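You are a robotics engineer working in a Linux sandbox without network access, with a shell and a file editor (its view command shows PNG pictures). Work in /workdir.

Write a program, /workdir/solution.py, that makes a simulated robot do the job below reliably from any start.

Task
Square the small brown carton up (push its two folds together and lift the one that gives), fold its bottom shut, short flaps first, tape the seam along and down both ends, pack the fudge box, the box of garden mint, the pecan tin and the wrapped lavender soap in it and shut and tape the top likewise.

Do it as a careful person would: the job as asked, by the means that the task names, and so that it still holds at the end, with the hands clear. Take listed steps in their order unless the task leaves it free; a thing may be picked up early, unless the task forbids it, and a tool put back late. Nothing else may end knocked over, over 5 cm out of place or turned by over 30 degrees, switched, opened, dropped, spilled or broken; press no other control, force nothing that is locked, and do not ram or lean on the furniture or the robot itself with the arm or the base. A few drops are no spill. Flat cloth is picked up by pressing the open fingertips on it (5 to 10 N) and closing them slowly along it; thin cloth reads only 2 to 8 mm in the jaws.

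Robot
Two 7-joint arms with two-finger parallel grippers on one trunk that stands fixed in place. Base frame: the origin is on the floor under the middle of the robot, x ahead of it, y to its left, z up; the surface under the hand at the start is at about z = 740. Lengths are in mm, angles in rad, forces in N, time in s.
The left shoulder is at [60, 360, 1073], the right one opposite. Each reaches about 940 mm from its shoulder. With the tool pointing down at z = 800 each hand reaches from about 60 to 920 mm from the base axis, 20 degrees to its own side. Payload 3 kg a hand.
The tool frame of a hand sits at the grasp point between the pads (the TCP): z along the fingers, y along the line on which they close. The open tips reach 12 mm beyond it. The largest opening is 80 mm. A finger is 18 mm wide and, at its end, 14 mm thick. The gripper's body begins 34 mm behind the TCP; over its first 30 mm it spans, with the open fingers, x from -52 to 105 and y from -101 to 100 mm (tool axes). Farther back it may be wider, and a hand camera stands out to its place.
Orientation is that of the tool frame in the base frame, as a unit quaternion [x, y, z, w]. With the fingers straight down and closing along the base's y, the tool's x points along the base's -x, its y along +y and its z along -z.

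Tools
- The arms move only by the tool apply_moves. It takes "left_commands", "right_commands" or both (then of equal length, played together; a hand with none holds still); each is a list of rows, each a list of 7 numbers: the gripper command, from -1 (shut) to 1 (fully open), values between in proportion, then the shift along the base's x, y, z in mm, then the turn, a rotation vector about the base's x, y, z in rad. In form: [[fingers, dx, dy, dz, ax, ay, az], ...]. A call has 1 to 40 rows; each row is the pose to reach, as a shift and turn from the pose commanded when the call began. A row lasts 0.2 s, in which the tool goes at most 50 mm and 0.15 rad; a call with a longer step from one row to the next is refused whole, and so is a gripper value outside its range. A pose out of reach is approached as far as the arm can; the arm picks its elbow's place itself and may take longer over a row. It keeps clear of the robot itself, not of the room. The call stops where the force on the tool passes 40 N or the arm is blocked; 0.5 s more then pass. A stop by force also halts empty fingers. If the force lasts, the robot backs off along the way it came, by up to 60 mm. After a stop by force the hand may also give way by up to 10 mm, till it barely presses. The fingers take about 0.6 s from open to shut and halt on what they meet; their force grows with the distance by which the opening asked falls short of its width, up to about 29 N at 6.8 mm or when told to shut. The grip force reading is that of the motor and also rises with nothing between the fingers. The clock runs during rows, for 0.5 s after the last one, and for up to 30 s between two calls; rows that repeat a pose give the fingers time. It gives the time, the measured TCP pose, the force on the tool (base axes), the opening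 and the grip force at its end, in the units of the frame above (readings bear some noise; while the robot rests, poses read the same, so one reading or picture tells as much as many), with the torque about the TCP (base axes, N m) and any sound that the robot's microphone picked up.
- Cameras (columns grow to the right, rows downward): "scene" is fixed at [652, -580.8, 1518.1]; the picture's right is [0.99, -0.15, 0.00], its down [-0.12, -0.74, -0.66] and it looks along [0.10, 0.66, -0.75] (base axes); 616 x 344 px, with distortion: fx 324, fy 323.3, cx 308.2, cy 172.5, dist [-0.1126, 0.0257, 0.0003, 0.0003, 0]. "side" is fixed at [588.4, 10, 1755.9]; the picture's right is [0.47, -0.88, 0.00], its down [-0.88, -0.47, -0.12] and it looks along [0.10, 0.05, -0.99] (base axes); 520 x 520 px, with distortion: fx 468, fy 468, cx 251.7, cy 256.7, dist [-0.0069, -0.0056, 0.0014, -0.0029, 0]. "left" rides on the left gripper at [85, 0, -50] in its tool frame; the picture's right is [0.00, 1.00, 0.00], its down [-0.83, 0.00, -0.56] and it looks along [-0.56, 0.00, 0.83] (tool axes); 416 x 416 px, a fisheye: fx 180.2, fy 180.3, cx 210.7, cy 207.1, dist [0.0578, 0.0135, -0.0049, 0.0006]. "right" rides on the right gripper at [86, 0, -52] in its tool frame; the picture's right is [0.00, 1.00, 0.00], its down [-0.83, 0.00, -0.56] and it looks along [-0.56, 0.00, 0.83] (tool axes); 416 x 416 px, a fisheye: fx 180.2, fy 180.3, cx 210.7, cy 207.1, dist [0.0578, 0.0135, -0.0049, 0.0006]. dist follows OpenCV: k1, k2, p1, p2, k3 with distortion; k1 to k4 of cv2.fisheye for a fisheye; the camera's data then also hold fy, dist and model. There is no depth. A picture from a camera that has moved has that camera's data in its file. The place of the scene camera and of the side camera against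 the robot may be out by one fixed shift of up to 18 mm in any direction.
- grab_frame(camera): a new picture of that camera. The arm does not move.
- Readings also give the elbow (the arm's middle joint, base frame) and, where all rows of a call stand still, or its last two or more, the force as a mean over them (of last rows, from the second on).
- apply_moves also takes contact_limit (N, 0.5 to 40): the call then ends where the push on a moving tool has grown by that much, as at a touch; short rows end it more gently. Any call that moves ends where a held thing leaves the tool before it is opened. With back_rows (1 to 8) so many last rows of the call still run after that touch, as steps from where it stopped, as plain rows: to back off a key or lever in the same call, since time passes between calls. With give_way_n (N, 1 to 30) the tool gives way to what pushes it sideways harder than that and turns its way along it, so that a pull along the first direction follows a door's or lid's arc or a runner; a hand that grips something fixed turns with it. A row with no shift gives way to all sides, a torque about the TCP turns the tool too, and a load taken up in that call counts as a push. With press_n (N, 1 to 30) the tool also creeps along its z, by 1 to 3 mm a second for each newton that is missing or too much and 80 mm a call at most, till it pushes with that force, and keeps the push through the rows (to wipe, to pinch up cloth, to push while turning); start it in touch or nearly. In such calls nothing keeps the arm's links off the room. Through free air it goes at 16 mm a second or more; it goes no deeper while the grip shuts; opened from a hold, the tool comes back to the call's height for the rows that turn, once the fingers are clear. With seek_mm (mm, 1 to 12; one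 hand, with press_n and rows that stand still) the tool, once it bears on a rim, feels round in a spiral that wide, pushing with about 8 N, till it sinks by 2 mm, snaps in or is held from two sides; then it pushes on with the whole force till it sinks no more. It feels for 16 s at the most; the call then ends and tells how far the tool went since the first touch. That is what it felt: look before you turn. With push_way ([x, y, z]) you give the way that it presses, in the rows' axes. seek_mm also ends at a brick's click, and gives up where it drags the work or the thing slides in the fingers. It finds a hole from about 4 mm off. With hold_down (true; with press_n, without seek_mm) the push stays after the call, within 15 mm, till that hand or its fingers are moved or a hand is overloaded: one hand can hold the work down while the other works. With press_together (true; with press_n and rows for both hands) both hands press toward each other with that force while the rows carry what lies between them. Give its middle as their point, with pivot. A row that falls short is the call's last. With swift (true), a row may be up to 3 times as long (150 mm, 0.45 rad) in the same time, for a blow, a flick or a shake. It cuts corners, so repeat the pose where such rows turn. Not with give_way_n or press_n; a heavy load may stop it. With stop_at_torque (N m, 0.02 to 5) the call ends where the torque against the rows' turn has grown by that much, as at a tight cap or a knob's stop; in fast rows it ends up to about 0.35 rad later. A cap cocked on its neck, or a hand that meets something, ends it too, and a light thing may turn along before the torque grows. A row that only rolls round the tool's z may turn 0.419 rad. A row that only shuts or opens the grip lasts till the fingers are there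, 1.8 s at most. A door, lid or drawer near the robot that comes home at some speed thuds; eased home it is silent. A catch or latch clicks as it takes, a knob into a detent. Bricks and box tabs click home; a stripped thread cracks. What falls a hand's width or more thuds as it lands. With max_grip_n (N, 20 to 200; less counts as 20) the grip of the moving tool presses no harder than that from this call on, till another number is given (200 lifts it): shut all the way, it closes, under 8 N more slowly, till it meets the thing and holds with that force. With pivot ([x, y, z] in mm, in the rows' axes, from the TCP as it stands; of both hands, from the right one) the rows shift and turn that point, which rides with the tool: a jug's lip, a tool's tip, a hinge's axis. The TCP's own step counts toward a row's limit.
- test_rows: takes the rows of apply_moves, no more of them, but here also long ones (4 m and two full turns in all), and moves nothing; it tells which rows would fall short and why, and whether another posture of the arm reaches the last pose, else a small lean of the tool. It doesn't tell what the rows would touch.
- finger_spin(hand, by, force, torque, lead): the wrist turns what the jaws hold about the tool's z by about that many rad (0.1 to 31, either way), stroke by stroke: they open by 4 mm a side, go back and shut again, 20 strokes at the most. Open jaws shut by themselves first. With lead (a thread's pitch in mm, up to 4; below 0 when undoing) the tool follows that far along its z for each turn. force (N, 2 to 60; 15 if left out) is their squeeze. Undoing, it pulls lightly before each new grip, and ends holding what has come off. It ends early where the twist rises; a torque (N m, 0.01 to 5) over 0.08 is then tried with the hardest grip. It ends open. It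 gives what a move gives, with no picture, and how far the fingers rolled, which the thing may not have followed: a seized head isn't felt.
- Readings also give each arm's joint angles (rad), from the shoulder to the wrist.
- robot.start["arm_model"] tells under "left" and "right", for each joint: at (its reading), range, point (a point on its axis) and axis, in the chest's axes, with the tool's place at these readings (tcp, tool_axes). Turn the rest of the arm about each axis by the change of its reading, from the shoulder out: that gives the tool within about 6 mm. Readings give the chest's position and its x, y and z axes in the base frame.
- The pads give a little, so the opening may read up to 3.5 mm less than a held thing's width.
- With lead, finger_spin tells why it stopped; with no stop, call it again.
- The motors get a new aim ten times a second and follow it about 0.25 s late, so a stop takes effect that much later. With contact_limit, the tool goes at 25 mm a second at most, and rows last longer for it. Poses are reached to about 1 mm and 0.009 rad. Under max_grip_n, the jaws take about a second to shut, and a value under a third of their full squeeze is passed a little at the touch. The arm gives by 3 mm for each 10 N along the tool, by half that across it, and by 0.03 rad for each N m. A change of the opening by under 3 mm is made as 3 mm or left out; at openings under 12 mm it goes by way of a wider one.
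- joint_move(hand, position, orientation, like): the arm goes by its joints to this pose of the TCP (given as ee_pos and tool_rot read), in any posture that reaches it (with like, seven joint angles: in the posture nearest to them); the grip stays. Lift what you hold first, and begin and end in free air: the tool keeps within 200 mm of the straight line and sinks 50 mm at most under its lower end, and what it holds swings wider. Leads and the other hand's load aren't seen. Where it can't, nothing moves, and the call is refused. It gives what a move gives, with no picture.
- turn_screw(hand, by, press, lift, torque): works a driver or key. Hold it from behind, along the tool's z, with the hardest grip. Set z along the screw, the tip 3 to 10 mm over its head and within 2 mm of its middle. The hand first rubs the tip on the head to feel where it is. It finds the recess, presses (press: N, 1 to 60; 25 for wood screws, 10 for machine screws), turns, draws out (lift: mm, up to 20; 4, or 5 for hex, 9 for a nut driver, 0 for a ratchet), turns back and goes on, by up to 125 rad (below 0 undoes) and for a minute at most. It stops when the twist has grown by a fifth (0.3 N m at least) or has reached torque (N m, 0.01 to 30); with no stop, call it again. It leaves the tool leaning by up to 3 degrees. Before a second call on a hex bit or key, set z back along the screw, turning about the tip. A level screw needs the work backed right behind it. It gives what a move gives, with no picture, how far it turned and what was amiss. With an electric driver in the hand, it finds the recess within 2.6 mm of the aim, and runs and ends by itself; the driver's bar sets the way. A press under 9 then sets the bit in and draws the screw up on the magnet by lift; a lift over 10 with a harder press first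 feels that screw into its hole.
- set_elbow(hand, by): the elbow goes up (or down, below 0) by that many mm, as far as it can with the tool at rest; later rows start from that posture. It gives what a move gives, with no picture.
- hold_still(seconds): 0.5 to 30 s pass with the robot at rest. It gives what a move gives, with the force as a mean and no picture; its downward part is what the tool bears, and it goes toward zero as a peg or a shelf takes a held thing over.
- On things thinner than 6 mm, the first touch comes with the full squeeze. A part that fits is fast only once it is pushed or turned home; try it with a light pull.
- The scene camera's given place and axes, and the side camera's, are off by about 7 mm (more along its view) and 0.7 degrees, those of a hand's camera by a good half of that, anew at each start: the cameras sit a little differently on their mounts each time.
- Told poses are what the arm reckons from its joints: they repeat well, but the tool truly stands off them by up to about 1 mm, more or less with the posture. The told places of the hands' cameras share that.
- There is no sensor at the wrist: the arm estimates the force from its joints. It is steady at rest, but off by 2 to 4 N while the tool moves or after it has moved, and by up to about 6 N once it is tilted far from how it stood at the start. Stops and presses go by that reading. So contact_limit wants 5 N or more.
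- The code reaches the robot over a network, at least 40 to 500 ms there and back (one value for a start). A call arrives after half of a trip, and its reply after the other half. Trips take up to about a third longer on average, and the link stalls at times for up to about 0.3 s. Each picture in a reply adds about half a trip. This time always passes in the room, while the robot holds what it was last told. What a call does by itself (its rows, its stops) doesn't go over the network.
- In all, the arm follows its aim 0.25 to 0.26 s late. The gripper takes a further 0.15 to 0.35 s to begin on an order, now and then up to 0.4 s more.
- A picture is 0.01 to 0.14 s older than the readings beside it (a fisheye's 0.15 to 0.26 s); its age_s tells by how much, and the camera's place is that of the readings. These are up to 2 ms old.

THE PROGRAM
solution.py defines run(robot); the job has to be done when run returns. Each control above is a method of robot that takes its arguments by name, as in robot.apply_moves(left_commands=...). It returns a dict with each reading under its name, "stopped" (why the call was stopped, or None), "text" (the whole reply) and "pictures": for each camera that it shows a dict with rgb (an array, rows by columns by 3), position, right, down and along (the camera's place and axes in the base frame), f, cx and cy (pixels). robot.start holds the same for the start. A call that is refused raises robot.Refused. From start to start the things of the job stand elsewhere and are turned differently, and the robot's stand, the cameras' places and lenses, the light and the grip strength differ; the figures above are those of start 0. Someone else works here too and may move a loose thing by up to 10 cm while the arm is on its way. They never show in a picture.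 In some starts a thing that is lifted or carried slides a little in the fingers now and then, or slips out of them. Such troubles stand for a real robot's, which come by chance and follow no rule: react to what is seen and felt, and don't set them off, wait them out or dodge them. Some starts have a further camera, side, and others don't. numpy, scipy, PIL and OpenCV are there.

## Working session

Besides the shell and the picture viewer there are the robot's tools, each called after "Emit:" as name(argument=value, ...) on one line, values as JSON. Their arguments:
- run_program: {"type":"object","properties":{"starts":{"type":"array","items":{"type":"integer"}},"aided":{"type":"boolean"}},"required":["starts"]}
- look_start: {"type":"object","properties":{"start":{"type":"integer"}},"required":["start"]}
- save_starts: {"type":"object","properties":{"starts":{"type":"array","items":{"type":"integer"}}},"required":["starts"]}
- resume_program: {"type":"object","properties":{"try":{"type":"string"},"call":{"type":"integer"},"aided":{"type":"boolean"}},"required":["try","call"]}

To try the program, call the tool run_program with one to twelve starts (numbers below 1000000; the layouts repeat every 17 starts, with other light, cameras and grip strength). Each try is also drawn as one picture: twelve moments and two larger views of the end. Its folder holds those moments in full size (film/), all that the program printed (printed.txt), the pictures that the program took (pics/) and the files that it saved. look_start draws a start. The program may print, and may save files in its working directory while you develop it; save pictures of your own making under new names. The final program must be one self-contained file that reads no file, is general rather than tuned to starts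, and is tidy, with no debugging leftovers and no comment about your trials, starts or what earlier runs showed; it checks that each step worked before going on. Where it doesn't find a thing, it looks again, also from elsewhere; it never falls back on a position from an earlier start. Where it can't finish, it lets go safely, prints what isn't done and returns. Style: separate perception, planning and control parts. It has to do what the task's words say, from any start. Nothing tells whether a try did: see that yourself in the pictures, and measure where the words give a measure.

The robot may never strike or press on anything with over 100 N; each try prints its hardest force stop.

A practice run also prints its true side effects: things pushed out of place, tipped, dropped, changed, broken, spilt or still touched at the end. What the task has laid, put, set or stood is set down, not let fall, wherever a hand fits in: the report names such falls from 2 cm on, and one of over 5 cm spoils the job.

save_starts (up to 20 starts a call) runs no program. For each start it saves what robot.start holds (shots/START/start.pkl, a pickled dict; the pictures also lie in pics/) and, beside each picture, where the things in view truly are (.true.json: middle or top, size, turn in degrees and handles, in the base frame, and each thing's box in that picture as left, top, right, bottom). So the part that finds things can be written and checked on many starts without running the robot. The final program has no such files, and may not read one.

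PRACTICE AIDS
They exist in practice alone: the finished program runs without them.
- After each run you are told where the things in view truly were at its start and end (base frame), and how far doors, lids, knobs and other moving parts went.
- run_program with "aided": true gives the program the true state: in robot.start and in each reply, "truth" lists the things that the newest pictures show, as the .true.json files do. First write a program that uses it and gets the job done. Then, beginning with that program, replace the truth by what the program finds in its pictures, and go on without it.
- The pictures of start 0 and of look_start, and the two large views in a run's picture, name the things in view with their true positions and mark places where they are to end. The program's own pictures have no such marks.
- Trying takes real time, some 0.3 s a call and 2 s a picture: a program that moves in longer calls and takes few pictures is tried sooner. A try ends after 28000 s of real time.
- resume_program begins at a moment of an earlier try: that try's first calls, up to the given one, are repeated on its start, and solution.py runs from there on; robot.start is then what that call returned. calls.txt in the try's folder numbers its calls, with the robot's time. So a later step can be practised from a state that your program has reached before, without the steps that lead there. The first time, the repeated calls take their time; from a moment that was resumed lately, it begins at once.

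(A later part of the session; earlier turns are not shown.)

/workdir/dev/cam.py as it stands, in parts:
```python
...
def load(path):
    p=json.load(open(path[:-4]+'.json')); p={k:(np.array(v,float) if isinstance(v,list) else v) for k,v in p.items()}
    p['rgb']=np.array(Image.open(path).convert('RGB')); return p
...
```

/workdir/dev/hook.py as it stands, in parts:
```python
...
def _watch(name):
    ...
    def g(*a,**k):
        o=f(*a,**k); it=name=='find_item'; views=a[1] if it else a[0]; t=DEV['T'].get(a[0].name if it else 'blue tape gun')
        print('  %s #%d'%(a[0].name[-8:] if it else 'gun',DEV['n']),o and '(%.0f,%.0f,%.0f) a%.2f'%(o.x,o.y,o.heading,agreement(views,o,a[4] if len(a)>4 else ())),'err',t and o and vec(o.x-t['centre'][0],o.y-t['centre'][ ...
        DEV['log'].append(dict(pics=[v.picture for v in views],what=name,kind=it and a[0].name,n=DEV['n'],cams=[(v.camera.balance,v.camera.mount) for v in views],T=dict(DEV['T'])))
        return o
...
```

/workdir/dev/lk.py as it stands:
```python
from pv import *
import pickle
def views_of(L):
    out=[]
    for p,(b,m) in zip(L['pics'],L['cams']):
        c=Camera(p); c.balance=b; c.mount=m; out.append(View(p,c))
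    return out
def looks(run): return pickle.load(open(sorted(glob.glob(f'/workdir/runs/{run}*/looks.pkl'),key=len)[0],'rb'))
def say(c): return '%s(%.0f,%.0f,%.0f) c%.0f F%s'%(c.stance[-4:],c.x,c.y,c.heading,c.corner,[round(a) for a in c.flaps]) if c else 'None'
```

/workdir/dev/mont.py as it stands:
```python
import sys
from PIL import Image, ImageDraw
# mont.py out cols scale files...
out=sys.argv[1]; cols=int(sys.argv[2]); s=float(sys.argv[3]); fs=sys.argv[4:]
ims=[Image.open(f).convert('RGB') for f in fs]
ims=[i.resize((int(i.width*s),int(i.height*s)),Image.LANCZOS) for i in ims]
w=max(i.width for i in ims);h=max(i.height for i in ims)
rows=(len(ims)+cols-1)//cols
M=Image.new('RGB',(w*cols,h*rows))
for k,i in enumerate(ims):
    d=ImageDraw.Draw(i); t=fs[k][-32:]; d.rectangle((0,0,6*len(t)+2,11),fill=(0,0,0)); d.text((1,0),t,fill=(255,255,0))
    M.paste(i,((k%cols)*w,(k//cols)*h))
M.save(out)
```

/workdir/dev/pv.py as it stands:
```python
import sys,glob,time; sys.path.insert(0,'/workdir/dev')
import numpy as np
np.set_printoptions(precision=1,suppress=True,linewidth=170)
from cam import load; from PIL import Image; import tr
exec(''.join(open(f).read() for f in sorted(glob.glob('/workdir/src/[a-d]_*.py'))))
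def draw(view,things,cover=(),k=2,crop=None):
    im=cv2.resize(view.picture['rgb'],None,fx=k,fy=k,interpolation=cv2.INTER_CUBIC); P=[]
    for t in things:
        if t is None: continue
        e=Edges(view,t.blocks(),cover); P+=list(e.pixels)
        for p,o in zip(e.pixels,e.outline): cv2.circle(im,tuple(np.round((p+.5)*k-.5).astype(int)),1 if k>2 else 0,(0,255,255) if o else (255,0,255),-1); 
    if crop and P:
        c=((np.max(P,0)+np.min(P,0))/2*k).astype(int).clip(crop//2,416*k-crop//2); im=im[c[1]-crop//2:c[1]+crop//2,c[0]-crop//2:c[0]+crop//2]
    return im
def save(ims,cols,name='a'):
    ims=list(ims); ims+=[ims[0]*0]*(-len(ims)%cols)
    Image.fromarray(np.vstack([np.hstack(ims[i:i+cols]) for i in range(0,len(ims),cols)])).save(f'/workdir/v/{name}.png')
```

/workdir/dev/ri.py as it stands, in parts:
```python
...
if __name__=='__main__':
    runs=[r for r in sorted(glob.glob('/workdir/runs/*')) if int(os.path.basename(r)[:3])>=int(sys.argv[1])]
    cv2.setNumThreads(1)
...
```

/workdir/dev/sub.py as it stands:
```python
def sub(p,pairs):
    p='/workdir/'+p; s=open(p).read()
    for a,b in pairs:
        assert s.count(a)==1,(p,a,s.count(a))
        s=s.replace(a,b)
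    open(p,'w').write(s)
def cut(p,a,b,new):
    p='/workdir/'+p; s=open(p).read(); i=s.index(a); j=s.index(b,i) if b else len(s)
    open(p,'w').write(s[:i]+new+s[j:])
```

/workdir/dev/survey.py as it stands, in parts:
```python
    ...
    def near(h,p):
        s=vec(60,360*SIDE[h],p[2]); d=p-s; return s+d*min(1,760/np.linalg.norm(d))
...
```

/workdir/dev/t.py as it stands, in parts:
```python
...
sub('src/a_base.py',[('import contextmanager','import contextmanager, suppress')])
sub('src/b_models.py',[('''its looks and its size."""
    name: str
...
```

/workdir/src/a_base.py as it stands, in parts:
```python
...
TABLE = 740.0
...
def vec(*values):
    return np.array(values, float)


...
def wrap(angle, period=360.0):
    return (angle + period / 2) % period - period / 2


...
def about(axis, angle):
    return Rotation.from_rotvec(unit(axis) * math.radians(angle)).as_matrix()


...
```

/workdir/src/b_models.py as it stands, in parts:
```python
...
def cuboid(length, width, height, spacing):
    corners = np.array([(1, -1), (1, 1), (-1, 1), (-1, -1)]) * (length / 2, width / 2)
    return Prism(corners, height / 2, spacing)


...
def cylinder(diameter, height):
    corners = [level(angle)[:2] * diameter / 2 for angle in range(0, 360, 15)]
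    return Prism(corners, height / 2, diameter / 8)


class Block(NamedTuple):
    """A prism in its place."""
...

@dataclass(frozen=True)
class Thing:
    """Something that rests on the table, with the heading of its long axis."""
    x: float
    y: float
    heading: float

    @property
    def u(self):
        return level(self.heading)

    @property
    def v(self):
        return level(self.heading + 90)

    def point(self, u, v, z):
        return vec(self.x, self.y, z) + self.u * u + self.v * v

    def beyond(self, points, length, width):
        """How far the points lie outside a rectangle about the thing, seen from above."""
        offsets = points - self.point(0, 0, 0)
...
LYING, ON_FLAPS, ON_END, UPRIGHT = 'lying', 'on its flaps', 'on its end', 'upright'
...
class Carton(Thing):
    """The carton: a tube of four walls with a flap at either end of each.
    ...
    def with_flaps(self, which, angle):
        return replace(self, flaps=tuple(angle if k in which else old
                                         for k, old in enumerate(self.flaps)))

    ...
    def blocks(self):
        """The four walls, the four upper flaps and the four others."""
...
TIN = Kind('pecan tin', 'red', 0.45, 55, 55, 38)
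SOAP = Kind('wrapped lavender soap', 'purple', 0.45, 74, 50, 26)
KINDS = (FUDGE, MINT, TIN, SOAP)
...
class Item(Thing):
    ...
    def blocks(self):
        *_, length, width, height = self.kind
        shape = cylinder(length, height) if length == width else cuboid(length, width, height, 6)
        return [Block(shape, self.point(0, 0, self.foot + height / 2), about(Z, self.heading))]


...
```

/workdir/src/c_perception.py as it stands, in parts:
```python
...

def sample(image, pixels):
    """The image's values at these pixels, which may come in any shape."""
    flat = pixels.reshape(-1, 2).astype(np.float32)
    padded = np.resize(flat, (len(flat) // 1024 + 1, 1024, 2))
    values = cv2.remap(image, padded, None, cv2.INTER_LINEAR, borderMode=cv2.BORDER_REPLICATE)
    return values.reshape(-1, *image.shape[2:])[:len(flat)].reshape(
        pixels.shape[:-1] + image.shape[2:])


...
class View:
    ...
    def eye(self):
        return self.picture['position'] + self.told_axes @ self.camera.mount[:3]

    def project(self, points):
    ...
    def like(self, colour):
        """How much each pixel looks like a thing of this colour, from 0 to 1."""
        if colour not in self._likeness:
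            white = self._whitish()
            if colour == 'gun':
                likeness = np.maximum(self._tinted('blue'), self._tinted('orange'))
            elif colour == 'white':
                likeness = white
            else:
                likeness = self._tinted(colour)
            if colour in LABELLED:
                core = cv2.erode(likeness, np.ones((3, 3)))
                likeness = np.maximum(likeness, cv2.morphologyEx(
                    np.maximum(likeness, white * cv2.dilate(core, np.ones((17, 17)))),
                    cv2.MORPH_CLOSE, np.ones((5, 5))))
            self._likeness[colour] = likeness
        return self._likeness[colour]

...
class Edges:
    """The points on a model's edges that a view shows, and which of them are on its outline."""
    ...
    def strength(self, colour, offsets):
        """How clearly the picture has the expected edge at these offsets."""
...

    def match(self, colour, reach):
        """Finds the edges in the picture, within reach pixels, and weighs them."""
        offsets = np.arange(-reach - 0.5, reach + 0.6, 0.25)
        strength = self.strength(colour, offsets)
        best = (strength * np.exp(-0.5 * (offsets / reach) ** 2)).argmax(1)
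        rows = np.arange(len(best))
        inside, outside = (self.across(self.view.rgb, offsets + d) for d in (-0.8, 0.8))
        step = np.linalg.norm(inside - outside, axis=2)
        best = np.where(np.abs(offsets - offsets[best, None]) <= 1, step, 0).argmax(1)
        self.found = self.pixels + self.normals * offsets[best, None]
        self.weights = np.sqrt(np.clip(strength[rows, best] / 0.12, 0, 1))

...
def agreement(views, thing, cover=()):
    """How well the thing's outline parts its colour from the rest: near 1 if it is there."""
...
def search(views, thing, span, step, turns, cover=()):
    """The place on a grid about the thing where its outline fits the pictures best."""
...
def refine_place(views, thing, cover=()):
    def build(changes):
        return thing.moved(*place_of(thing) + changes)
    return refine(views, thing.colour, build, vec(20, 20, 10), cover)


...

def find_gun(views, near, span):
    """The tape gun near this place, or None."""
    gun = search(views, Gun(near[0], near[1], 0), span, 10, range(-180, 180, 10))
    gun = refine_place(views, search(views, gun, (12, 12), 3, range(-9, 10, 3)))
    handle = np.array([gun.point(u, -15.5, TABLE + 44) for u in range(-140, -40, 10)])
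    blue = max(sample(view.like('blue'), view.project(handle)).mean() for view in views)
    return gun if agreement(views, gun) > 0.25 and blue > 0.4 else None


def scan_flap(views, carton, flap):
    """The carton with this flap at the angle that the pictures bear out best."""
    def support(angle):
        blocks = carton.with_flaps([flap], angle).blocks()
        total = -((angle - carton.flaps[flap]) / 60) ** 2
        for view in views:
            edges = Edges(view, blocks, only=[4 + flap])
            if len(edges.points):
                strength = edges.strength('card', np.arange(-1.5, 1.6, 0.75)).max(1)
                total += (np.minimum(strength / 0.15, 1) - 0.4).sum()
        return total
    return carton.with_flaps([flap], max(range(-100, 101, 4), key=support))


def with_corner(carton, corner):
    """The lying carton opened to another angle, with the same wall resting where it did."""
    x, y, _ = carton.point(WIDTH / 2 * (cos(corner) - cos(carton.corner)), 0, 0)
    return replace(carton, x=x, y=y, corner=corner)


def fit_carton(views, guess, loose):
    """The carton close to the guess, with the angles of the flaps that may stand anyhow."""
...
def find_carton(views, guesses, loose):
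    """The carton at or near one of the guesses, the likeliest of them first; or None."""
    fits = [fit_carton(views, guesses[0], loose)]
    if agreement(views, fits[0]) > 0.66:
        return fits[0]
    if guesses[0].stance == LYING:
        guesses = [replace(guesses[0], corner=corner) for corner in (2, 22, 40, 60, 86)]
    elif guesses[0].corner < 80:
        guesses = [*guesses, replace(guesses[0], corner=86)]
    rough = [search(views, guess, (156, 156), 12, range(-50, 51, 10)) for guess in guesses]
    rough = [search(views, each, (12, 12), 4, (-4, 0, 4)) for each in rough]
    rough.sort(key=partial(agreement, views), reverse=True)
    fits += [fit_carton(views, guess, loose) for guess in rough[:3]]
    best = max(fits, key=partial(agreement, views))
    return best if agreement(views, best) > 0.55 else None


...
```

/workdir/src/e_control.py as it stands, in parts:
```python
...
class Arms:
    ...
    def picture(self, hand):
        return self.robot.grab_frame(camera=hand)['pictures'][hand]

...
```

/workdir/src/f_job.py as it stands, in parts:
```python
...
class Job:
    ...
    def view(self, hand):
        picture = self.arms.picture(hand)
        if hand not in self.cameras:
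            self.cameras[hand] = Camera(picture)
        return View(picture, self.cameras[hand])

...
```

```bash
cd /workdir/dev; cat sub.py; python - <<'E'
from sub import *
sub('/workdir/src/c_perception.py',[("""                core = cv2.erode(likeness, np.ones((3, 3)))
                likeness = np.maximum(likeness, cv2.morphologyEx(
                    np.maximum(likeness, white * cv2.dilate(core, np.ones((17, 17)))),
                    cv2.MORPH_CLOSE, np.ones((5, 5))))
""","""                label = white * closed(cv2.morphologyEx(likeness, cv2.MORPH_OPEN, disc(3)), 41)
                likeness = closed(np.maximum(likeness, label), 7)
"""),("""def sample(image, pixels):""","""def disc(size):
    return cv2.getStructuringElement(cv2.MORPH_ELLIPSE, (size, size))


def closed(image, size):
    return cv2.morphologyEx(image, cv2.MORPH_CLOSE, np.ones((size, size)))


def sample(image, pixels):""")])
E
OMP_NUM_THREADS=1 OPENBLAS_NUM_THREADS=1 python ri.py 72 | grep -v udge
```

```text
def sub(p,pairs):
    p='/workdir/'+p; s=open(p).read()
    for a,b in pairs:
        assert s.count(a)==1,(p,a,s.count(a))
        s=s.replace(a,b)
    open(p,'w').write(s)
def cut(p,a,b,new):
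    p='/workdir/'+p; s=open(p).read(); i=s.index(a); j=s.index(b,i) if b else len(s)
    open(p,'w').write(s[:i]+new+s[j:])
survey den mint n 32 miss [] a min 0.57 p10 0.81 err med 3.1 max 7.1 yaw max 4.2 []
survey ecan tin n 32 miss [] a min 0.51 p10 0.61 err med 4.6 max 18.5 yaw max 0.0 []
survey der soap n 32 miss [] a min 0.56 p10 0.64 err med 3.5 max 12.4 yaw max 10.1 []
seek den mint n 2 miss [] a min 0.92 p10 0.93 err med 3.5 max 8.3 yaw max 2.3 []
seek ecan tin n 9 miss [] a min 0.54 p10 0.56 err med 17.0 max 19.8 yaw max 0.0 []
seek der soap n 2 miss [] a min 0.74 p10 0.76 err med 2.6 max 3.4 yaw max 0.6 []
close den mint n 34 miss [] a min 0.92 p10 0.94 err med 1.7 max 4.9 yaw max 1.5 []
close ecan tin n 28 miss [('0784', 202), ('0791', 206), ('0821', 210), ('0821', 217), ('0821', 224), ('0821', 243)] a min 0.50 p10 0.68 err med 1.2 max 2.8 yaw max 0.0 []
close der soap n 23 miss [] a min 0.63 p10 0.71 err med 3.2 max 7.5 yaw max 2.3 [('0783', 223)]
in den mint n 19 miss [] a min 0.51 p10 0.57 err med 2.0 max 9.3 yaw max 2.6 [('0722', 183), ('0786', 196)]
in ecan tin n 22 miss [] a min 0.38 p10 0.44 err med 1.2 max 5.1 yaw max 0.0 []
in der soap n 18 miss [] a min 0.54 p10 0.63 err med 3.8 max 6.7 yaw max 3.7 []
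absent den mint n 30 miss [('07810', 191), ('07810', 193), ('07810', 207), ('07810', 209), ('07810', 225), ('07810', 227)] a min 1.00 p10 1.00 err med 0.0 max 0.0 yaw max 0.0 []
absent ecan tin n 6 miss [('0735', 203), ('0735', 205), ('0821', 235), ('0821', 237), ('0821', 268), ('0821', 270)] a min 1.00 p10 1.00 err med 0.0 max 0.0 yaw max 0.0 []
absent der soap n 10 miss [('0791', 238), ('0791', 240), ('0791', 256), ('0791', 258), ('0791', 274), ('0791', 276)] a min 1.00 p10 1.00 err med 0.0 max 0.0 yaw max 0.0 []Traceback (most recent call last):
  File "<stdin>", line 2, in <module>
  File "/workdir/dev/sub.py", line 2, in sub
    p='/workdir/'+p; s=open(p).read()
                       ~~~~^^^
FileNotFoundError: [Errno 2] No such file or directory: '/workdir//workdir/src/c_perception.py'
```

```bash
cd /workdir/dev; python - <<'E'
from sub import *
sub('src/c_perception.py',[("""                core = cv2.erode(likeness, np.ones((3, 3)))
                likeness = np.maximum(likeness, cv2.morphologyEx(
                    np.maximum(likeness, white * cv2.dilate(core, np.ones((17, 17)))),
                    cv2.MORPH_CLOSE, np.ones((5, 5))))
""","""                label = white * closed(cv2.erode(likeness, np.ones((3, 3))), 41)
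                likeness = closed(np.maximum(likeness, label), 7)
"""),("""def sample(image, pixels):""","""def closed(image, size):
    return cv2.morphologyEx(image, cv2.MORPH_CLOSE, np.ones((size, size)))


def sample(image, pixels):""")])
E
export OMP_NUM_THREADS=1 OPENBLAS_NUM_THREADS=1; python ri.py 72 | grep -v 'udge\|absent'; sed -i 's/closed(cv2.erode(likeness, np.ones((3, 3))), 41)/closed(likeness, 41)/' ../src/c_perception.py; echo;  python ri.py 72 | grep -v 'udge'
```

```text
survey den mint n 32 miss [] a min 0.57 p10 0.89 err med 3.1 max 7.1 yaw max 4.2 []
survey ecan tin n 32 miss [('0735', 12), ('07811', 12), ('07911', 12), ('0795', 12), ('08216', 12), ('0825', 12)] a min 0.53 p10 0.55 err med 2.9 max 11.4 yaw max 0.0 []
survey der soap n 32 miss [] a min 0.54 p10 0.63 err med 4.2 max 10.3 yaw max 8.6 []
seek den mint n 2 miss [] a min 0.90 p10 0.90 err med 4.1 max 8.3 yaw max 2.7 []
seek ecan tin n 9 miss [('07814', 36)] a min 0.47 p10 0.49 err med 4.6 max 17.2 yaw max 0.0 []
seek der soap n 2 miss [] a min 0.63 p10 0.64 err med 11.3 max 12.9 yaw max 0.3 []
close den mint n 34 miss [] a min 0.92 p10 0.95 err med 1.7 max 4.9 yaw max 1.5 []
close ecan tin n 28 miss [] a min 0.72 p10 0.92 err med 2.2 max 2.9 yaw max 0.0 []
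close der soap n 23 miss [] a min 0.61 p10 0.65 err med 3.2 max 7.8 yaw max 4.5 [('0783', 223)]
in den mint n 19 miss [] a min 0.37 p10 0.65 err med 2.2 max 10.5 yaw max 4.8 [('0722', 183), ('0786', 196), ('07910', 200)]
in ecan tin n 22 miss [] a min 0.40 p10 0.47 err med 1.5 max 11.4 yaw max 0.0 [('0735', 231), ('07815', 223)]
in der soap n 18 miss [] a min 0.54 p10 0.67 err med 2.6 max 5.3 yaw max 5.1 []

survey den mint n 32 miss [] a min 0.57 p10 0.89 err med 3.1 max 7.1 yaw max 4.2 []
survey ecan tin n 32 miss [('0735', 12), ('0795', 12), ('0825', 12)] a min 0.52 p10 0.58 err med 3.6 max 17.3 yaw max 0.0 []
survey der soap n 32 miss [] a min 0.55 p10 0.63 err med 4.2 max 10.2 yaw max 8.6 []
seek den mint n 2 miss [] a min 0.90 p10 0.90 err med 4.1 max 8.3 yaw max 2.7 []
seek ecan tin n 9 miss [] a min 0.45 p10 0.55 err med 3.3 max 19.2 yaw max 0.0 []
seek der soap n 2 miss [] a min 0.64 p10 0.65 err med 11.1 max 12.5 yaw max 0.2 []
close den mint n 34 miss [] a min 0.92 p10 0.95 err med 1.7 max 4.9 yaw max 1.5 []
close ecan tin n 28 miss [] a min 0.73 p10 0.90 err med 2.3 max 2.8 yaw max 0.0 []
close der soap n 23 miss [] a min 0.61 p10 0.65 err med 3.2 max 7.8 yaw max 4.5 [('0783', 223)]
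in den mint n 19 miss [] a min 0.39 p10 0.65 err med 2.2 max 10.5 yaw max 4.6 [('0722', 183), ('0786', 196), ('07910', 200)]
in ecan tin n 22 miss [] a min 0.45 p10 0.53 err med 1.3 max 10.7 yaw max 0.0 [('0735', 231), ('07815', 223), ('0792', 223)]
in der soap n 18 miss [] a min 0.52 p10 0.68 err med 2.6 max 5.3 yaw max 5.1 []
absent den mint n 30 miss [('07810', 191), ('07810', 193), ('07810', 207), ('07810', 209), ('07810', 225), ('07810', 227)] a min 1.00 p10 1.00 err med 0.0 max 0.0 yaw max 0.0 []
absent ecan tin n 6 miss [('0735', 203), ('0735', 205), ('0821', 235), ('0821', 237), ('0821', 268), ('0821', 270)] a min 1.00 p10 1.00 err med 0.0 max 0.0 yaw max 0.0 []
absent der soap n 10 miss [('0791', 238), ('0791', 240), ('0791', 256), ('0791', 258), ('0791', 274), ('0791', 276)] a min 1.00 p10 1.00 err med 0.0 max 0.0 yaw max 0.0 []
```

```bash
cd /workdir/dev; cat > e24.py <<'E'
from lk import *
K={k.name[-4:]:k for k in KINDS}; ims=[]
for a in sys.argv[1:]:
    run,n,kd=a.split(':'); k=K[kd] if kd in K else next(k for k in KINDS if kd in k.name)
    for L in looks(run):
        if L['n']==int(n) and L.get('kind')==k.name:
            vs=views_of(L); t=L['T'][k.name]; it=Item(*t['centre'][:2],t['yaw'],k,t['foot_top_z'][0]); it=max(it,replace(it,heading=it.heading+90),key=partial(agreement,vs))
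            print(L['n'],[agreement([v],it) for v in vs],[v.eye for v in vs]); v=vs[-1]
            ims+=[draw(v,[it],k=4,crop=300)]
            m=cv2.resize((v.like(k.colour)*255).astype(np.uint8),None,fx=4,fy=4); P=Edges(v,it.blocks()).pixels; c=((np.max(P,0)+np.min(P,0))/2*4).astype(int).clip(150,1664-150)
            ims+=[np.dstack([m[c[1]-150:c[1]+150,c[0]-150:c[0]+150]]*3)]
save(ims,4)
E
python e24.py 073_start5:12:tin 079_start11:12:tin 078_start3:223:soap 082_start10:238:soap
```

```text
12 [np.float32(0.5538978)] [array([ 534.3,  170.4, 1220.7])]
12 [np.float32(0.63405734)] [array([ 534.1,  166.8, 1218.3])]
223 [np.float32(0.74410105), np.float32(0.4679556)] [array([ 787.1,  234.6, 1008.1]), array([786.4, 235.3, 928.1])]
238 [np.float32(0.9241039), np.float32(0.8076989)] [array([ 615.4,  248. , 1021.5]), array([615.3, 248.1, 966.1])]
```

View /workdir/v/a.png

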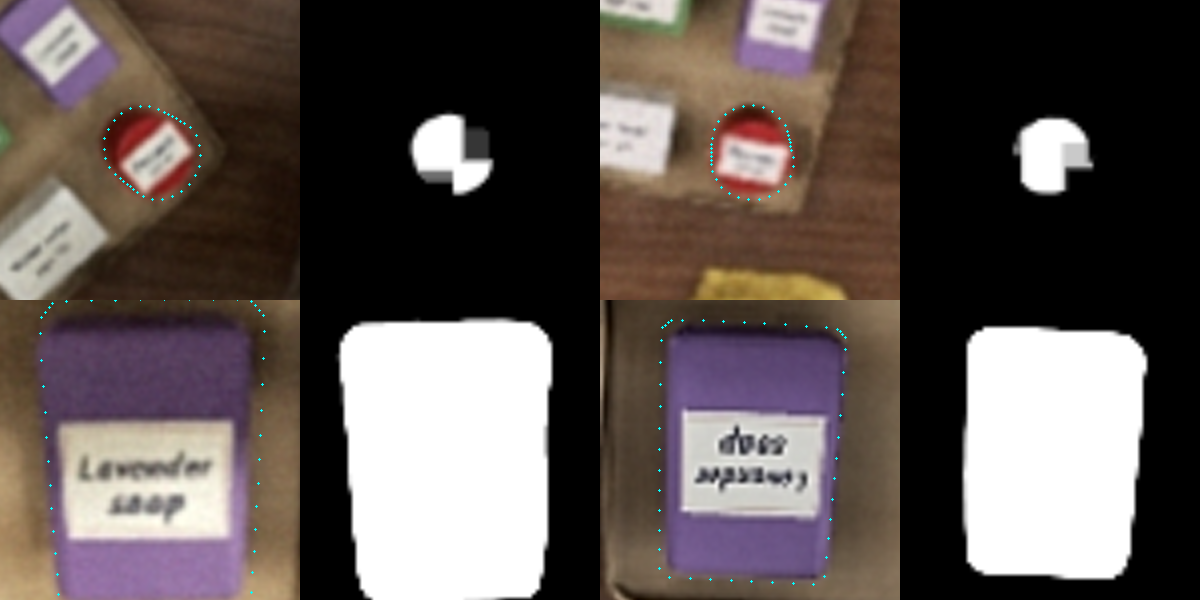

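```bash
cd /workdir/dev; python - <<'E'
from sub import *
sub('src/c_perception.py',[("""                label = white * closed(likeness, 41)
                likeness = closed(np.maximum(likeness, label), 7)
""","""                likeness = closed(np.maximum(likeness, white * hulls(likeness > 0.5)), 7)
"""),("""def sample(image, pixels):""","""def hulls(mask):
    \"\"\"The convex hull of each cluster of marked pixels.\"\"\"
    clusters, _ = cv2.findContours(closed(mask.astype(np.uint8), 31), cv2.RETR_EXTERNAL,
                                   cv2.CHAIN_APPROX_SIMPLE)
    filled = np.zeros(mask.shape, np.float32)
    for cluster in clusters:
        cv2.fillConvexPoly(filled, cv2.convexHull(cluster), 1)
    return filled


def sample(image, pixels):""")])
sub('src/b_models.py',[("0.45, 74, 50, 26)","0.45, 71, 48, 22)")])
E
export OMP_NUM_THREADS=1 OPENBLAS_NUM_THREADS=1; python ri.py 72 | grep -v 'udge\|absent';  sed -i 's/0.45, 71, 48, 22)/0.45, 72, 49, 20)/' ../src/b_models.py; python ri.py 72 | grep soap
```

```text
survey den mint n 32 miss [] a min 0.57 p10 0.89 err med 3.1 max 7.1 yaw max 4.2 []
survey ecan tin n 32 miss [] a min 0.51 p10 0.53 err med 4.4 max 17.3 yaw max 0.0 []
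survey der soap n 32 miss [] a min 0.83 p10 0.87 err med 3.9 max 10.0 yaw max 5.8 []
seek den mint n 2 miss [] a min 0.90 p10 0.90 err med 4.1 max 8.3 yaw max 2.7 []
seek ecan tin n 9 miss [] a min 0.49 p10 0.55 err med 16.8 max 19.2 yaw max 0.0 []
seek der soap n 2 miss [] a min 0.85 p10 0.86 err med 9.7 max 11.6 yaw max 0.8 []
close den mint n 34 miss [] a min 0.92 p10 0.95 err med 1.7 max 4.9 yaw max 1.5 []
close ecan tin n 28 miss [] a min 0.75 p10 0.87 err med 2.1 max 2.9 yaw max 0.0 []
close der soap n 23 miss [] a min 0.88 p10 0.93 err med 2.5 max 4.2 yaw max 2.1 []
in den mint n 19 miss [] a min 0.37 p10 0.65 err med 2.2 max 10.5 yaw max 4.8 [('0722', 183), ('0786', 196), ('07910', 200)]
in ecan tin n 22 miss [] a min 0.45 p10 0.48 err med 1.6 max 8.6 yaw max 0.0 [('07815', 223)]
in der soap n 18 miss [] a min 0.66 p10 0.74 err med 2.1 max 4.3 yaw max 3.5 []
survey der soap n 32 miss [] a min 0.85 p10 0.87 err med 4.0 max 10.4 yaw max 6.5 []
seek der soap n 2 miss [] a min 0.84 p10 0.84 err med 10.2 max 12.1 yaw max 0.9 []
close der soap n 23 miss [] a min 0.87 p10 0.95 err med 2.9 max 5.0 yaw max 2.5 []
in der soap n 18 miss [] a min 0.66 p10 0.75 err med 2.1 max 4.6 yaw max 2.8 []
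absent der soap n 10 miss [('0791', 238), ('0791', 240), ('0791', 256), ('0791', 258), ('0791', 274), ('0791', 276)] a min 1.00 p10 1.00 err med 0.0 max 0.0 yaw max 0.0 []
```

```bash
cd /workdir/dev; sed -i 's/0.45, 72, 49, 20)/0.45, 71, 48, 22)/; s/TIN = Kind(.pecan tin., .red., 0.45/TIN = Kind('"'pecan tin', 'red'"', 0.38/' ../src/b_models.py; grep -n "= Kind" ../src/b_models.py; cat > e24.py <<'E'
from lk import *
ims=[]
for run in ('082_start8','082_start10','082_start16','079_start16'):
    Ls=[L for L in looks(run) if L.get('what')=='find_gun' and 'blue tape gun' in L['T'] and (L['T']['blue tape gun']['tilt']>20 or L['T']['blue tape gun']['centre'][2]>775)]
    if not Ls: print(run,'none',[ (L['n'],L['T'].get('blue tape gun')) for L in looks(run) if L.get('what')=='find_gun'][-1:]); continue
    L=Ls[0]; t=L['T']['blue tape gun']; print(run,L['n'],t,[k for k in L['T'] if 'tape' in k])
    for v in views_of(L)[:2]:
        c=v.project(vec(*t['centre'])).astype(int).clip(100,316); ims+=[cv2.resize(v.picture['rgb'][c[1]-100:c[1]+100,c[0]-100:c[0]+100],None,fx=2,fy=2,interpolation=cv2.INTER_CUBIC)]
save(ims,4)
E
python e24.py
```

```text
186:FUDGE = Kind('fudge box', 'white', 0.62, 78, 50, 32)
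187:MINT = Kind('box of garden mint', 'green', 0.45, 72, 48, 40)
188:TIN = Kind('pecan tin', 'red', 0.38, 55, 55, 38)
189:SOAP = Kind('wrapped lavender soap', 'purple', 0.45, 71, 48, 22)
082_start8 117 {'name': 'blue tape gun', 'centre': [651.0, -392.0, 789.0], 'size': [307.0, 125.0, 58.0], 'yaw': 164.0, 'tilt': 90, 'foot_top_z': [676.0, 903.0], 'handles': [[741.0, -418.0, 772.0]]} ['blue tape gun']
082_start10 360 {'name': 'blue tape gun', 'centre': [579.0, -337.0, 789.0], 'size': [307.0, 125.0, 58.0], 'yaw': 169.0, 'tilt': 90, 'foot_top_z': [676.0, 903.0], 'handles': [[671.0, -355.0, 772.0]]} ['blue tape gun']
082_start16 129 {'name': 'blue tape gun', 'centre': [560.0, -437.0, 789.0], 'size': [307.0, 125.0, 58.0], 'yaw': 118.0, 'tilt': 90, 'foot_top_z': [676.0, 903.0], 'handles': [[603.0, -520.0, 772.0]]} ['blue tape gun']
079_start16 none [(384, {'name': 'blue tape gun', 'centre': [665.0, -465.0, 769.0], 'size': [307.0, 125.0, 58.0], 'yaw': -4.0, 'tilt': 0, 'foot_top_z': [740.0, 798.0], 'handles': [[570.0, -475.0, 769.0]]})]
```

View /workdir/v/a.png

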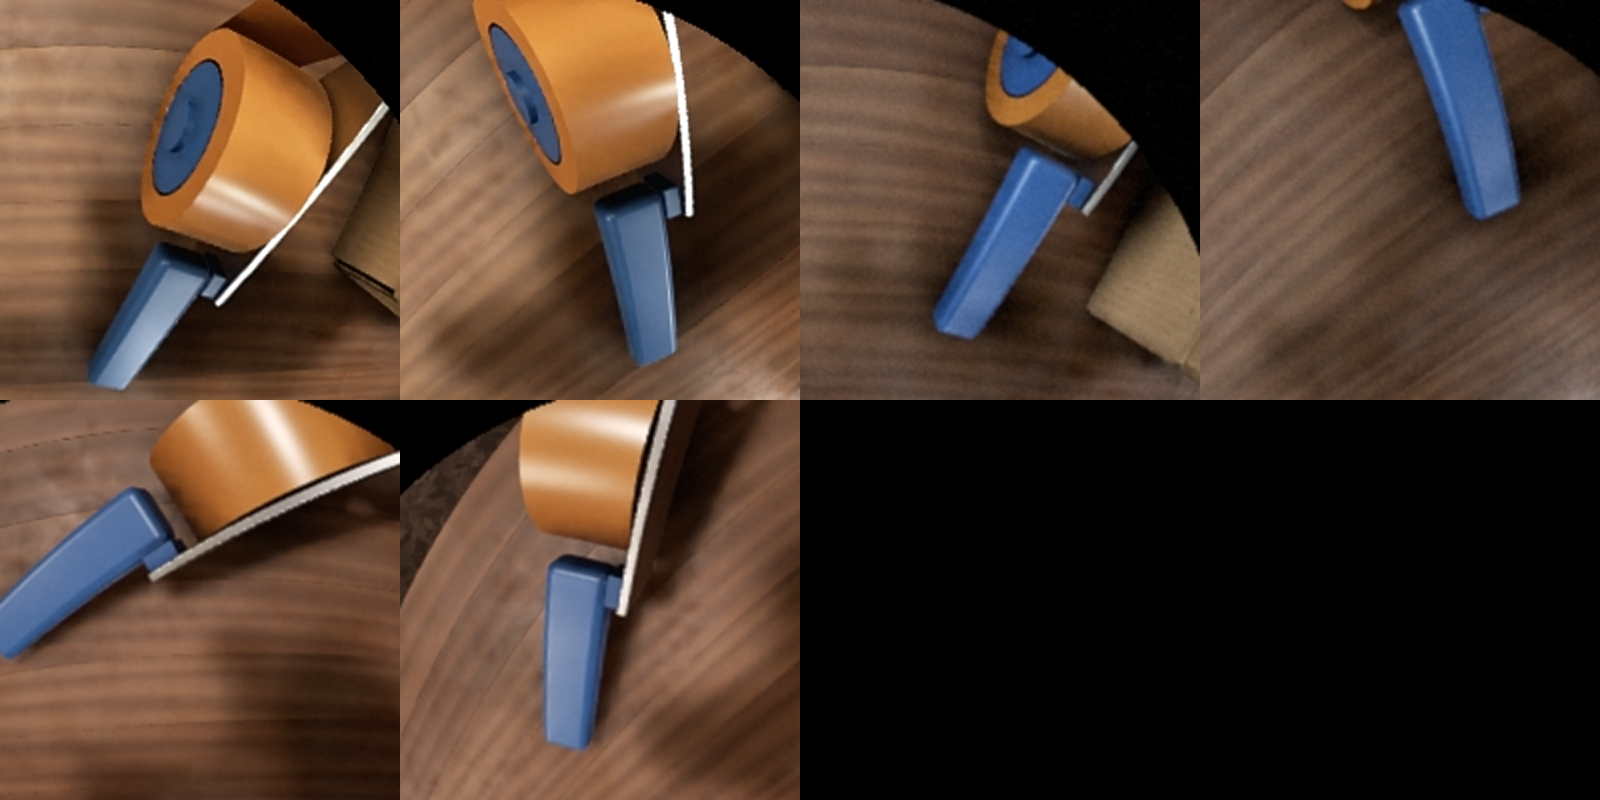

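```bash
cd /workdir; sed -n '/def lay_tape/,/def press_tape_on/p' runs/079_start2/solution.py; sed -n '/def put_gun_back/,/turning over/p' runs/079_start2/solution.py; grep -h "out of reach" runs/07[89]_*/printed.txt | grep -i "tape\|gun" | cut -c1-200 | head; python dev/mont.py v/a.png 3 1 runs/082_start8/pics/102_right.png runs/082_start8/pics/104_right.png runs/082_start14/pics/1[23]?_right.png | head -0; ls runs/082_start14/pics | grep right.png | tr '\n' ' '
```

```text
    def lay_tape(self, hold):
        """Up the far end, along the seam and down the near end; drawing away cuts the tape."""
        arms, carton = self.arms, self.carton
        at, through = partial(taping, carton), partial(taping_way, carton)
        arms.move(right=[at(135, 40, 108).shifted(-carton.v * 130), at(135, 40, 108),
                         at(128, -FAR_DOWN, 108)])
        far = self.press_tape_on(lambda along: at(along, -FAR_DOWN, 108), range(108, 95, -3))
        arms.move(right=through((far, -FAR_DOWN, 108), (far - 1, -8, 108), (far - 2, 0, 85),
                                (98, 4, 55), (80, 6, 55)), step=5)
        steady = steadying(carton)
        arms.move(left=[hold.shifted(Z * 30 - carton.u * 20),
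                        steady.shifted(Z * 50 + carton.v * 60 - carton.u * 70), steady.shifted(Z * 15)])
        arms.move(left=steady.shifted(-Z * 8), step=5)
        arms.move(right=[at(0, 7, 55), at(-95, 7, 55)], step=6)
        arms.move(right=through((-95, 7, 55), (-108, 8, 55), (-121, 7, 30), (-123, -12, -20)), step=8)
        near = self.press_tape_on(lambda along: at(along, -12, -20), range(-117, -101, 3))
        arms.move(right=at(near, -NEAR_DOWN, -20), step=3)
        arms.move(right=through((near, -NEAR_DOWN, -20), (-135, -NEAR_DOWN, -10),
                                (-160, -NEAR_DOWN, 25), (-220, -40, 45)), step=12)
        arms.move(steady.shifted(Z * 110 + carton.v * 60), at(-170, 60, 65))

    def press_tape_on(self, pose_at, places):
    def put_gun_back(self):
        arms = self.arms
        if not arms.holds('right'):
            return
        way = gun_raising(self.gun)[::-1]
        here = arms.aim['right']
        arms.move(right=here.at_height(max(here.p[2], self.carton.top[2] + 200)), step=20, may_stop=True)
        arms.move(right=[way[0].at_height(1080), *way])
        self.let_gun_go()

    # ---- turning over and opening
000_right.png 003_right.png 007_right.png 010_right.png 014_right.png 040_right.png 056_right.png 068_right.png 080_right.png 089_right.png 093_right.png 095_right.png 101_right.png 103_right.png 116_right.png 118_right.png 122_right.png 124_right.png 127_right.png 129_right.png 139_right.png 142_right.png 145_right.png 148_right.png 155_right.png 157_right.png 195_right.png 197_right.png 201_right.png 204_right.png 207_right.png 216_right.png 218_right.png 221_right.png 224_right.png 231_right.png 233_right.png 260_right.png 262_right.png 265_right.png 268_right.png 287_right.png 303_right.png 320_right.png 
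```

```bash
cd /workdir/dev; cat > e25.py <<'E'
from lk import *
from multiprocessing import Pool
import os
def support(views,c):
    tot=0;n=0
    for v in views:
        e=Edges(v,c.blocks()); s=e.strength('card',np.arange(-1.5,1.6,0.75)).max(1)[~e.outline]
        tot+=(np.minimum(s/0.15,1)-0.4).sum(); n+=len(s)
    return tot,n
def one(run):
    out=[]
    try: Ls=pickle.load(open(run+'/looks.pkl','rb'))
    except Exception: return out
    for L in Ls:
        if 'guesses' in L and L['truth'] and {g['stance'] for g in L['guesses']}=={UPRIGHT,ON_FLAPS}:
            vs=views_of(L); s='%s #%d %s'%(run[-11:],L['n'],L['truth']['stance'][-4:])
            for g in L['guesses']:
                f=fit_carton(vs,Carton(**g),L['loose']); s+=' | %s a%.2f s%.0f/%d'%(say(f)[:4]+say(f)[say(f).index('F'):],agreement(vs,f),*support(vs,f))
            out.append(s)
    return out
runs=[r for r in sorted(glob.glob('/workdir/runs/*')) if int(os.path.basename(r)[:3])>=72]
for o in Pool(2).map(one,runs,1):
    for s in o: print(s)
E
OMP_NUM_THREADS=1 python e25.py
```

```text
/072_start2 #119 ight | ightF[2, 0, 2, 0] a0.81 s67/137 | lapsF[33, 82, 93, 78] a0.60 s9/108
/073_start5 #121 ight | ightF[2, 3, 4, -3] a0.80 s54/106 | lapsF[79, 55, 92, 89] a0.69 s6/110
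/078_start0 #137 ight | ightF[2, 1, 1, 0] a0.79 s72/138 | lapsF[84, 80, 97, 90] a0.74 s15/94
078_start10 #135 ight | ightF[1, 0, 2, 0] a0.85 s77/140 | lapsF[79, 49, 94, 85] a0.70 s29/117
078_start15 #136 ight | ightF[3, 1, 2, 1] a0.61 s60/125 | lapsF[78, 50, 93, 90] a0.53 s4/126
/078_start3 #132 ight | ightF[0, 1, 3, -2] a0.74 s67/132 | lapsF[58, 81, 91, 89] a0.67 s8/114
/078_start4 #132 ight | ightF[1, 0, 2, -2] a0.78 s72/140 | lapsF[59, 55, 88, 88] a0.63 s25/119
/078_start6 #131 ight | ightF[1, 1, 3, -1] a0.82 s65/130 | lapsF[84, 46, 92, 87] a0.72 s19/117
/078_start7 #164 ight | ightF[0, 0, 1, -1] a0.86 s79/138 | lapsF[84, 57, 96, 88] a0.77 s23/102
/078_start9 #132 ight | ightF[0, 1, 3, 0] a0.72 s64/136 | lapsF[84, 34, 95, 90] a0.61 s12/117
/079_start1 #137 ight | ightF[1, 1, 1, -2] a0.76 s69/118 | lapsF[54, 82, 85, 89] a0.67 s14/102
079_start10 #137 ight | ightF[1, 0, 2, -1] a0.83 s75/139 | lapsF[83, 49, 94, 86] a0.69 s26/104
079_start11 #133 ight | ightF[2, 0, 1, 3] a0.69 s62/135 | lapsF[59, 82, 90, 90] a0.60 s12/106
079_start13 #133 ight | ightF[1, 0, 2, -1] a0.73 s70/143 | lapsF[58, 83, 90, 57] a0.53 s14/93
079_start14 #155 ight | ightF[1, 2, -1, -1] a0.78 s75/129 | lapsF[54, 81, 63, 85] a0.66 s30/123
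079_start16 #146 ight | ightF[2, 1, 0, -2] a0.77 s75/132 | lapsF[83, 63, 86, 90] a0.69 s3/71
/079_start2 #137 ight | ightF[1, 0, 1, 1] a0.79 s70/142 | lapsF[81, 81, 93, 81] a0.70 s4/96
/079_start8 #132 ight | ightF[2, 0, 2, -2] a0.85 s66/132 | lapsF[80, 33, 94, 90] a0.70 s19/133
/082_start1 #138 ight | ightF[1, 1, 1, -2] a0.76 s73/128 | lapsF[53, 78, 85, 88] a0.68 s10/79
082_start10 #142 ight | ightF[1, 0, 2, -1] a0.83 s69/133 | lapsF[81, 45, 93, 90] a0.71 s24/97
082_start12 #143 ight | ightF[0, 1, 2, -1] a0.78 s64/122 | lapsF[53, 80, 87, 86] a0.64 s9/60
082_start14 #244 ight | ightF[0, 2, 6, -4] a0.66 s61/103 | lapsF[75, 74, 61, 85] a0.66 s14/104
082_start14 #259 laps | ightF[-3, -1, 0, -2] a0.60 s24/107 | lapsF[82, 82, 75, 74] a0.71 s33/99
082_start14 #275 ight | ightF[1, 1, 78, -3] a0.65 s53/113 | lapsF[73, 75, 61, 85] a0.67 s10/95
/082_start5 #154 ight | ightF[2, 1, 4, -3] a0.84 s59/111 | lapsF[56, 65, 90, 90] a0.69 s19/103
```

```bash
cd /workdir; python - <<'E'
import glob,re,numpy as np
n=0
for f in sorted(glob.glob('runs/*/printed.txt')):
    last={}; had=0
    for l in open(f):
        m=re.match(r'\s+#(\d+) (.{8}) in hand \[(.*?)\] w([\d.]+) ?(SLID)?',l)
        if m:
            had=1; q=np.array(m[3].split(),float)
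            if m[5] and np.linalg.norm(q-last[m[2]])>4.5: print(f[5:-12],m[1],m[2],last[m[2]],'->',q,m[4])
            last[m[2]]=q
    n+=had
print(n)
E
```

```text
082_start1 171 udge box [-30.8  -0.2  13. ] -> [-30.5   0.5  -4.5] 48.0
082_start1 315 der soap [-28.   -0.1   5.6] -> [-26.7  -0.1  -3.3] 49.9
082_start12 196 den mint [-8.  -0.4 21.4] -> [-11.1   0.2  25.5] 69.9
082_start14 199 tape gun [-28.4  17.4  -2. ] -> [-30.4  16.9  16.3] 21.8
082_start14 213 tape gun [-34.3  17.1  16.6] -> [-31.9  17.9  20.4] 21.8
23
```

```bash
cd /workdir/dev; python - <<'E'
from sub import *
cut('src/b_models.py','@dataclass(frozen=True)\nclass Gun',None,'''@dataclass(frozen=True)
class Gun(Thing):
    """The tape gun with its nose toward +u. It lies on its plate, unless it fell on its back."""
    on_back: bool = False
    colour = 'gun'

    @property
    def axes(self):
        fallen = about(Y, -20) @ about(X, -90) if self.on_back else np.eye(3)
        return about(Z, self.heading) @ fallen

    def part(self, *place):
        """Where a point is that is given in the gun's own axes."""
        return self.point(0, 0, TABLE + (49 if self.on_back else 29)) + self.axes @ place

    def blocks(self):
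        """The roll and the handle."""
        return [Block(cylinder(107, 50), self.part(35, 11, 0), self.axes),
                Block(cuboid(134, 20, 30, 8), self.part(-84, -15.5, 0), self.axes)]
''')
cut('src/c_perception.py','def find_gun(','def with_corner','''def find_gun(views, near, span):
    """The tape gun near this place, or None."""
    fits = []
    for on_back in (False, True):
        gun = search(views, Gun(near[0], near[1], 0, on_back), span, 10, range(-180, 180, 10))
        gun = refine_place(views, search(views, gun, (12, 12), 3, range(-9, 10, 3)))
        handle = np.array([gun.part(u, -15.5, 0) for u in range(-140, -40, 10)])
        if max(sample(view.like('blue'), view.project(handle)).mean() for view in views) > 0.4:
            fits.append((agreement(views, gun), gun))
            if fits[-1][0] > 0.55:
                break
    score, gun = max(fits, key=lambda fit: fit[0], default=(0, None))
    return gun if score > 0.25 else None


def scan_flap(views, carton, flap):
    """The carton with this flap at the angle that the pictures bear out best."""
    def support(angle):
        blocks = carton.with_flaps([flap], angle).blocks()
        return (sum(Edges(view, blocks, only=[4 + flap]).support().sum() for view in views)
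                - ((angle - carton.flaps[flap]) / 60) ** 2)
    return carton.with_flaps([flap], max(range(-100, 101, 4), key=support))


''')
sub('src/c_perception.py',[('''    def match(self, colour, reach):''','''    def support(self):
        """For each point, whether the picture has an edge of card there: below 0 if it hasn't."""
        strength = self.strength('card', np.arange(-1.5, 1.6, 0.75)).max(1)
        return np.minimum(strength / 0.15, 1) - 0.4

    def match(self, colour, reach):'''),
('''    fits = [fit_carton(views, guesses[0], loose)]
    if agreement(views, fits[0]) > 0.66:
        return fits[0]
''','''    def merit(carton):
        edges = [Edges(view, carton.blocks()) for view in views]
        inner = sum(each.support()[~each.outline].sum() for each in edges)
        return agreement(views, carton) + inner / 500
    stances = {guess.stance: guess for guess in reversed(guesses)}
    fits = [max((fit_carton(views, guess, loose) for guess in stances.values()), key=merit)]
    if agreement(views, fits[0]) > 0.66:
        return fits[0]
'''),
('''    best = max(fits, key=partial(agreement, views))
    return best if''','''    best = max(fits, key=merit)
    return best if''')])
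E
cat > rc.py <<'E'
# regression of find_carton / find_gun over logged looks
from lk import *
from multiprocessing import Pool
import os
def one(run):
    out=[]
    try: Ls=pickle.load(open(run+'/looks.pkl','rb'))
    except Exception: return out
    for L in Ls:
        nm=(os.path.basename(run).replace('_start','.'),L['n'])
        if 'carton' in sys.argv and 'guesses' in L and L['truth']:
            vs=views_of(L); t=Carton(**L['truth']); f=find_carton(vs,[Carton(**g) for g in L['guesses']],L['loose'])
            bad=f is None or f.stance!=t.stance or math.dist((f.x,f.y),(t.x,t.y))>6 or abs(f.heading-t.heading)>3 or abs(f.corner-t.corner)>9 or max([abs(f.flaps[k]-t.flaps[k]) for k in L['loose']]+[0])>15
            out.append(('c',agreement(vs,f) if f else 0,bad and '%s %s true %s'%(nm,say(f),say(t))))
        if 'gun' in sys.argv and L.get('what')=='find_gun' and 'blue tape gun' in L['T']:
            vs=views_of(L); t=L['T']['blue tape gun']; c=vec(*t['centre'])
            g=find_gun(vs,c+(12,-17,0),(120,120) if len(vs)==2 else (260,260)); back=t['tilt']>45
            e=g and vec(g.x-c[0],g.y-c[1],wrap(g.heading-t['yaw'],180))
            bad=g is None or back or g.on_back or np.abs(e).max()>8
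            out.append(('g',agreement(vs,g) if g else 0,bad and '%s %d views back %s: %s %s a%.2f'%(nm,len(vs),back,g and g.on_back,e,agreement(vs,g) if g else 0)))
    return out
runs=[r for r in sorted(glob.glob('/workdir/runs/*')) if int(os.path.basename(r)[:3])>=int(sys.argv[1])]
cv2.setNumThreads(1)
R=[x for o in Pool(2).map(one,runs,1) for x in o]
for k in 'cg':
    r=[x for x in R if x[0]==k]
    if r:
        print(k,len(r),'a percentiles',(np.percentile([x[1] for x in r],[0,2,10,50])*100).round())
        for x in r:
            if x[2]: print('  ',x[2])
E
export OMP_NUM_THREADS=1 OPENBLAS_NUM_THREADS=1; time python rc.py 78 gun carton
```

```text
c 439 a percentiles [ 0. 59. 67. 77.]
   ('078.10', 65) laps(620,-136,-20) c87 F[92, 30, -2, 0] true laps(619,-135,-20) c87 F[94, 94, -1, 0]
   ('078.11', 55) ying(659,-247,-84) c82 F[0, 2, -2, -22] true ying(659,-247,-84) c82 F[0, 0, 0, 0]
   ('078.11', 63) ying(659,-247,-84) c82 F[0, 2, -2, -21] true ying(659,-247,-84) c82 F[0, 0, 0, 0]
   ('078.11', 71) ying(659,-246,-84) c82 F[2, 2, -2, -18] true ying(659,-247,-84) c82 F[0, 0, 0, 0]
   ('078.12', 61) ying(703,-229,-90) c82 F[1, 2, -3, -21] true ying(703,-230,-90) c82 F[0, 0, 0, 0]
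   ('078.15', 55) None true laps(620,-114,-89) c87 F[102, 101, -1, -1]
   ('078.3', 65) laps(629,-111,-20) c87 F[93, 29, -1, 0] true laps(629,-110,-20) c87 F[93, 93, -1, 0]
   ('078.3', 269) ight(630,-108,-21) c93 F[90, 36, 1, -5] true ight(630,-109,-21) c92 F[90, 90, 0, -4]
   ('078.6', 64) laps(622,-109,-20) c87 F[94, 5, 0, -1] true laps(620,-111,-20) c87 F[96, 96, -1, 0]
   ('078.6', 277) ight(623,-108,-20) c93 F[90, 89, 53, 35] true ight(622,-110,-20) c92 F[90, 90, 37, 36]
   ('078.9', 65) laps(627,-110,-20) c88 F[94, 29, -1, 1] true laps(628,-109,-20) c87 F[94, 94, -1, 0]
   ('078.9', 261) ight(628,-109,-20) c93 F[90, 24, -68, 1] true ight(629,-109,-21) c92 F[90, 90, -70, 0]
   ('078.9', 273) ight(629,-110,-20) c92 F[89, 36, 0, -2] true ight(630,-108,-20) c92 F[90, 90, 0, -4]
   ('079.12', 46) ying(700,-207,-92) c80 F[1, 2, -3, -15] true ying(700,-208,-93) c80 F[0, 0, 0, 0]
   ('082.14', 168) None true laps(638,-126,-10) c90 F[90, 90, 88, 88]
   ('082.14', 171) laps(639,-125,-10) c90 F[95, 93, 49, 65] true laps(638,-126,-10) c90 F[95, 90, 88, 88]
   ('082.14', 187) laps(637,-124,-9) c90 F[95, 93, 56, 68] true laps(638,-126,-10) c90 F[90, 90, 88, 88]
   ('082.14', 275) ight(639,-123,-9) c90 F[1, 1, 78, -3] true ight(638,-123,-9) c90 F[1, 0, 1, 1]
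g 172 a percentiles [ 0. 18. 56. 64.]
   ('078.0', 84) 2 views back False: None None a0.00
   ('078.0', 295) 2 views back False: None None a0.00
   ('079.10', 321) 2 views back False: None None a0.00
   ('079.10', 323) 1 views back False: None None a0.00
   ('079.13', 78) 2 views back False: False [31.6 -0.9 -0.9] a0.46
   ('082.10', 360) 2 views back True: True [ 1.9 -0.4 -1.4] a0.90
   ('082.10', 365) 2 views back True: True [ 0.5 -3.1 -0.1] a0.61
   ('082.10', 367) 1 views back True: True [-0.   0.7 -0.1] a0.63
   ('082.10', 369) 1 views back True: True [-47.8   8.1  -1.2] a0.43
   ('082.10', 371) 1 views back True: True [ 1.6 -0.7 -0.4] a0.64
   ('082.16', 129) 2 views back True: True [-0.1  2.5 -1.1] a0.66
   ('082.16', 134) 2 views back True: True [-2.9  1.  -0.4] a0.65
   ('082.16', 136) 1 views back True: True [-2.   0.2 -0.9] a0.58
   ('082.16', 138) 1 views back True: True [-2.   1.2 -0.6] a0.50
   ('082.16', 143) 2 views back True: True [-2.8  1.1 -0.4] a0.67
   ('082.16', 145) 1 views back True: True [-2.5  0.4 -0.8] a0.59
   ('082.16', 147) 1 views back True: True [-2.2  0.9 -0.5] a0.49
   ('082.16', 149) 1 views back True: True [  8.9 -25.8  -0.9] a0.56
   ('082.8', 117) 2 views back True: True [ 3.1 -1.5 -0.6] a0.68
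   ('082.8', 122) 2 views back True: True [-0.9 -1.4 -0.2] a0.50
   ('082.8', 124) 1 views back True: True [ 1.5 -3.2  0.3] a0.56
   ('082.8', 126) 1 views back True: True [ 2.5 -2.  -0.2] a0.61
   ('082.8', 128) 1 views back True: True [ 2.3 -3.1  0.2] a0.53
real	5m36.634s
user	10m41.412s
sys	0m8.653s
```

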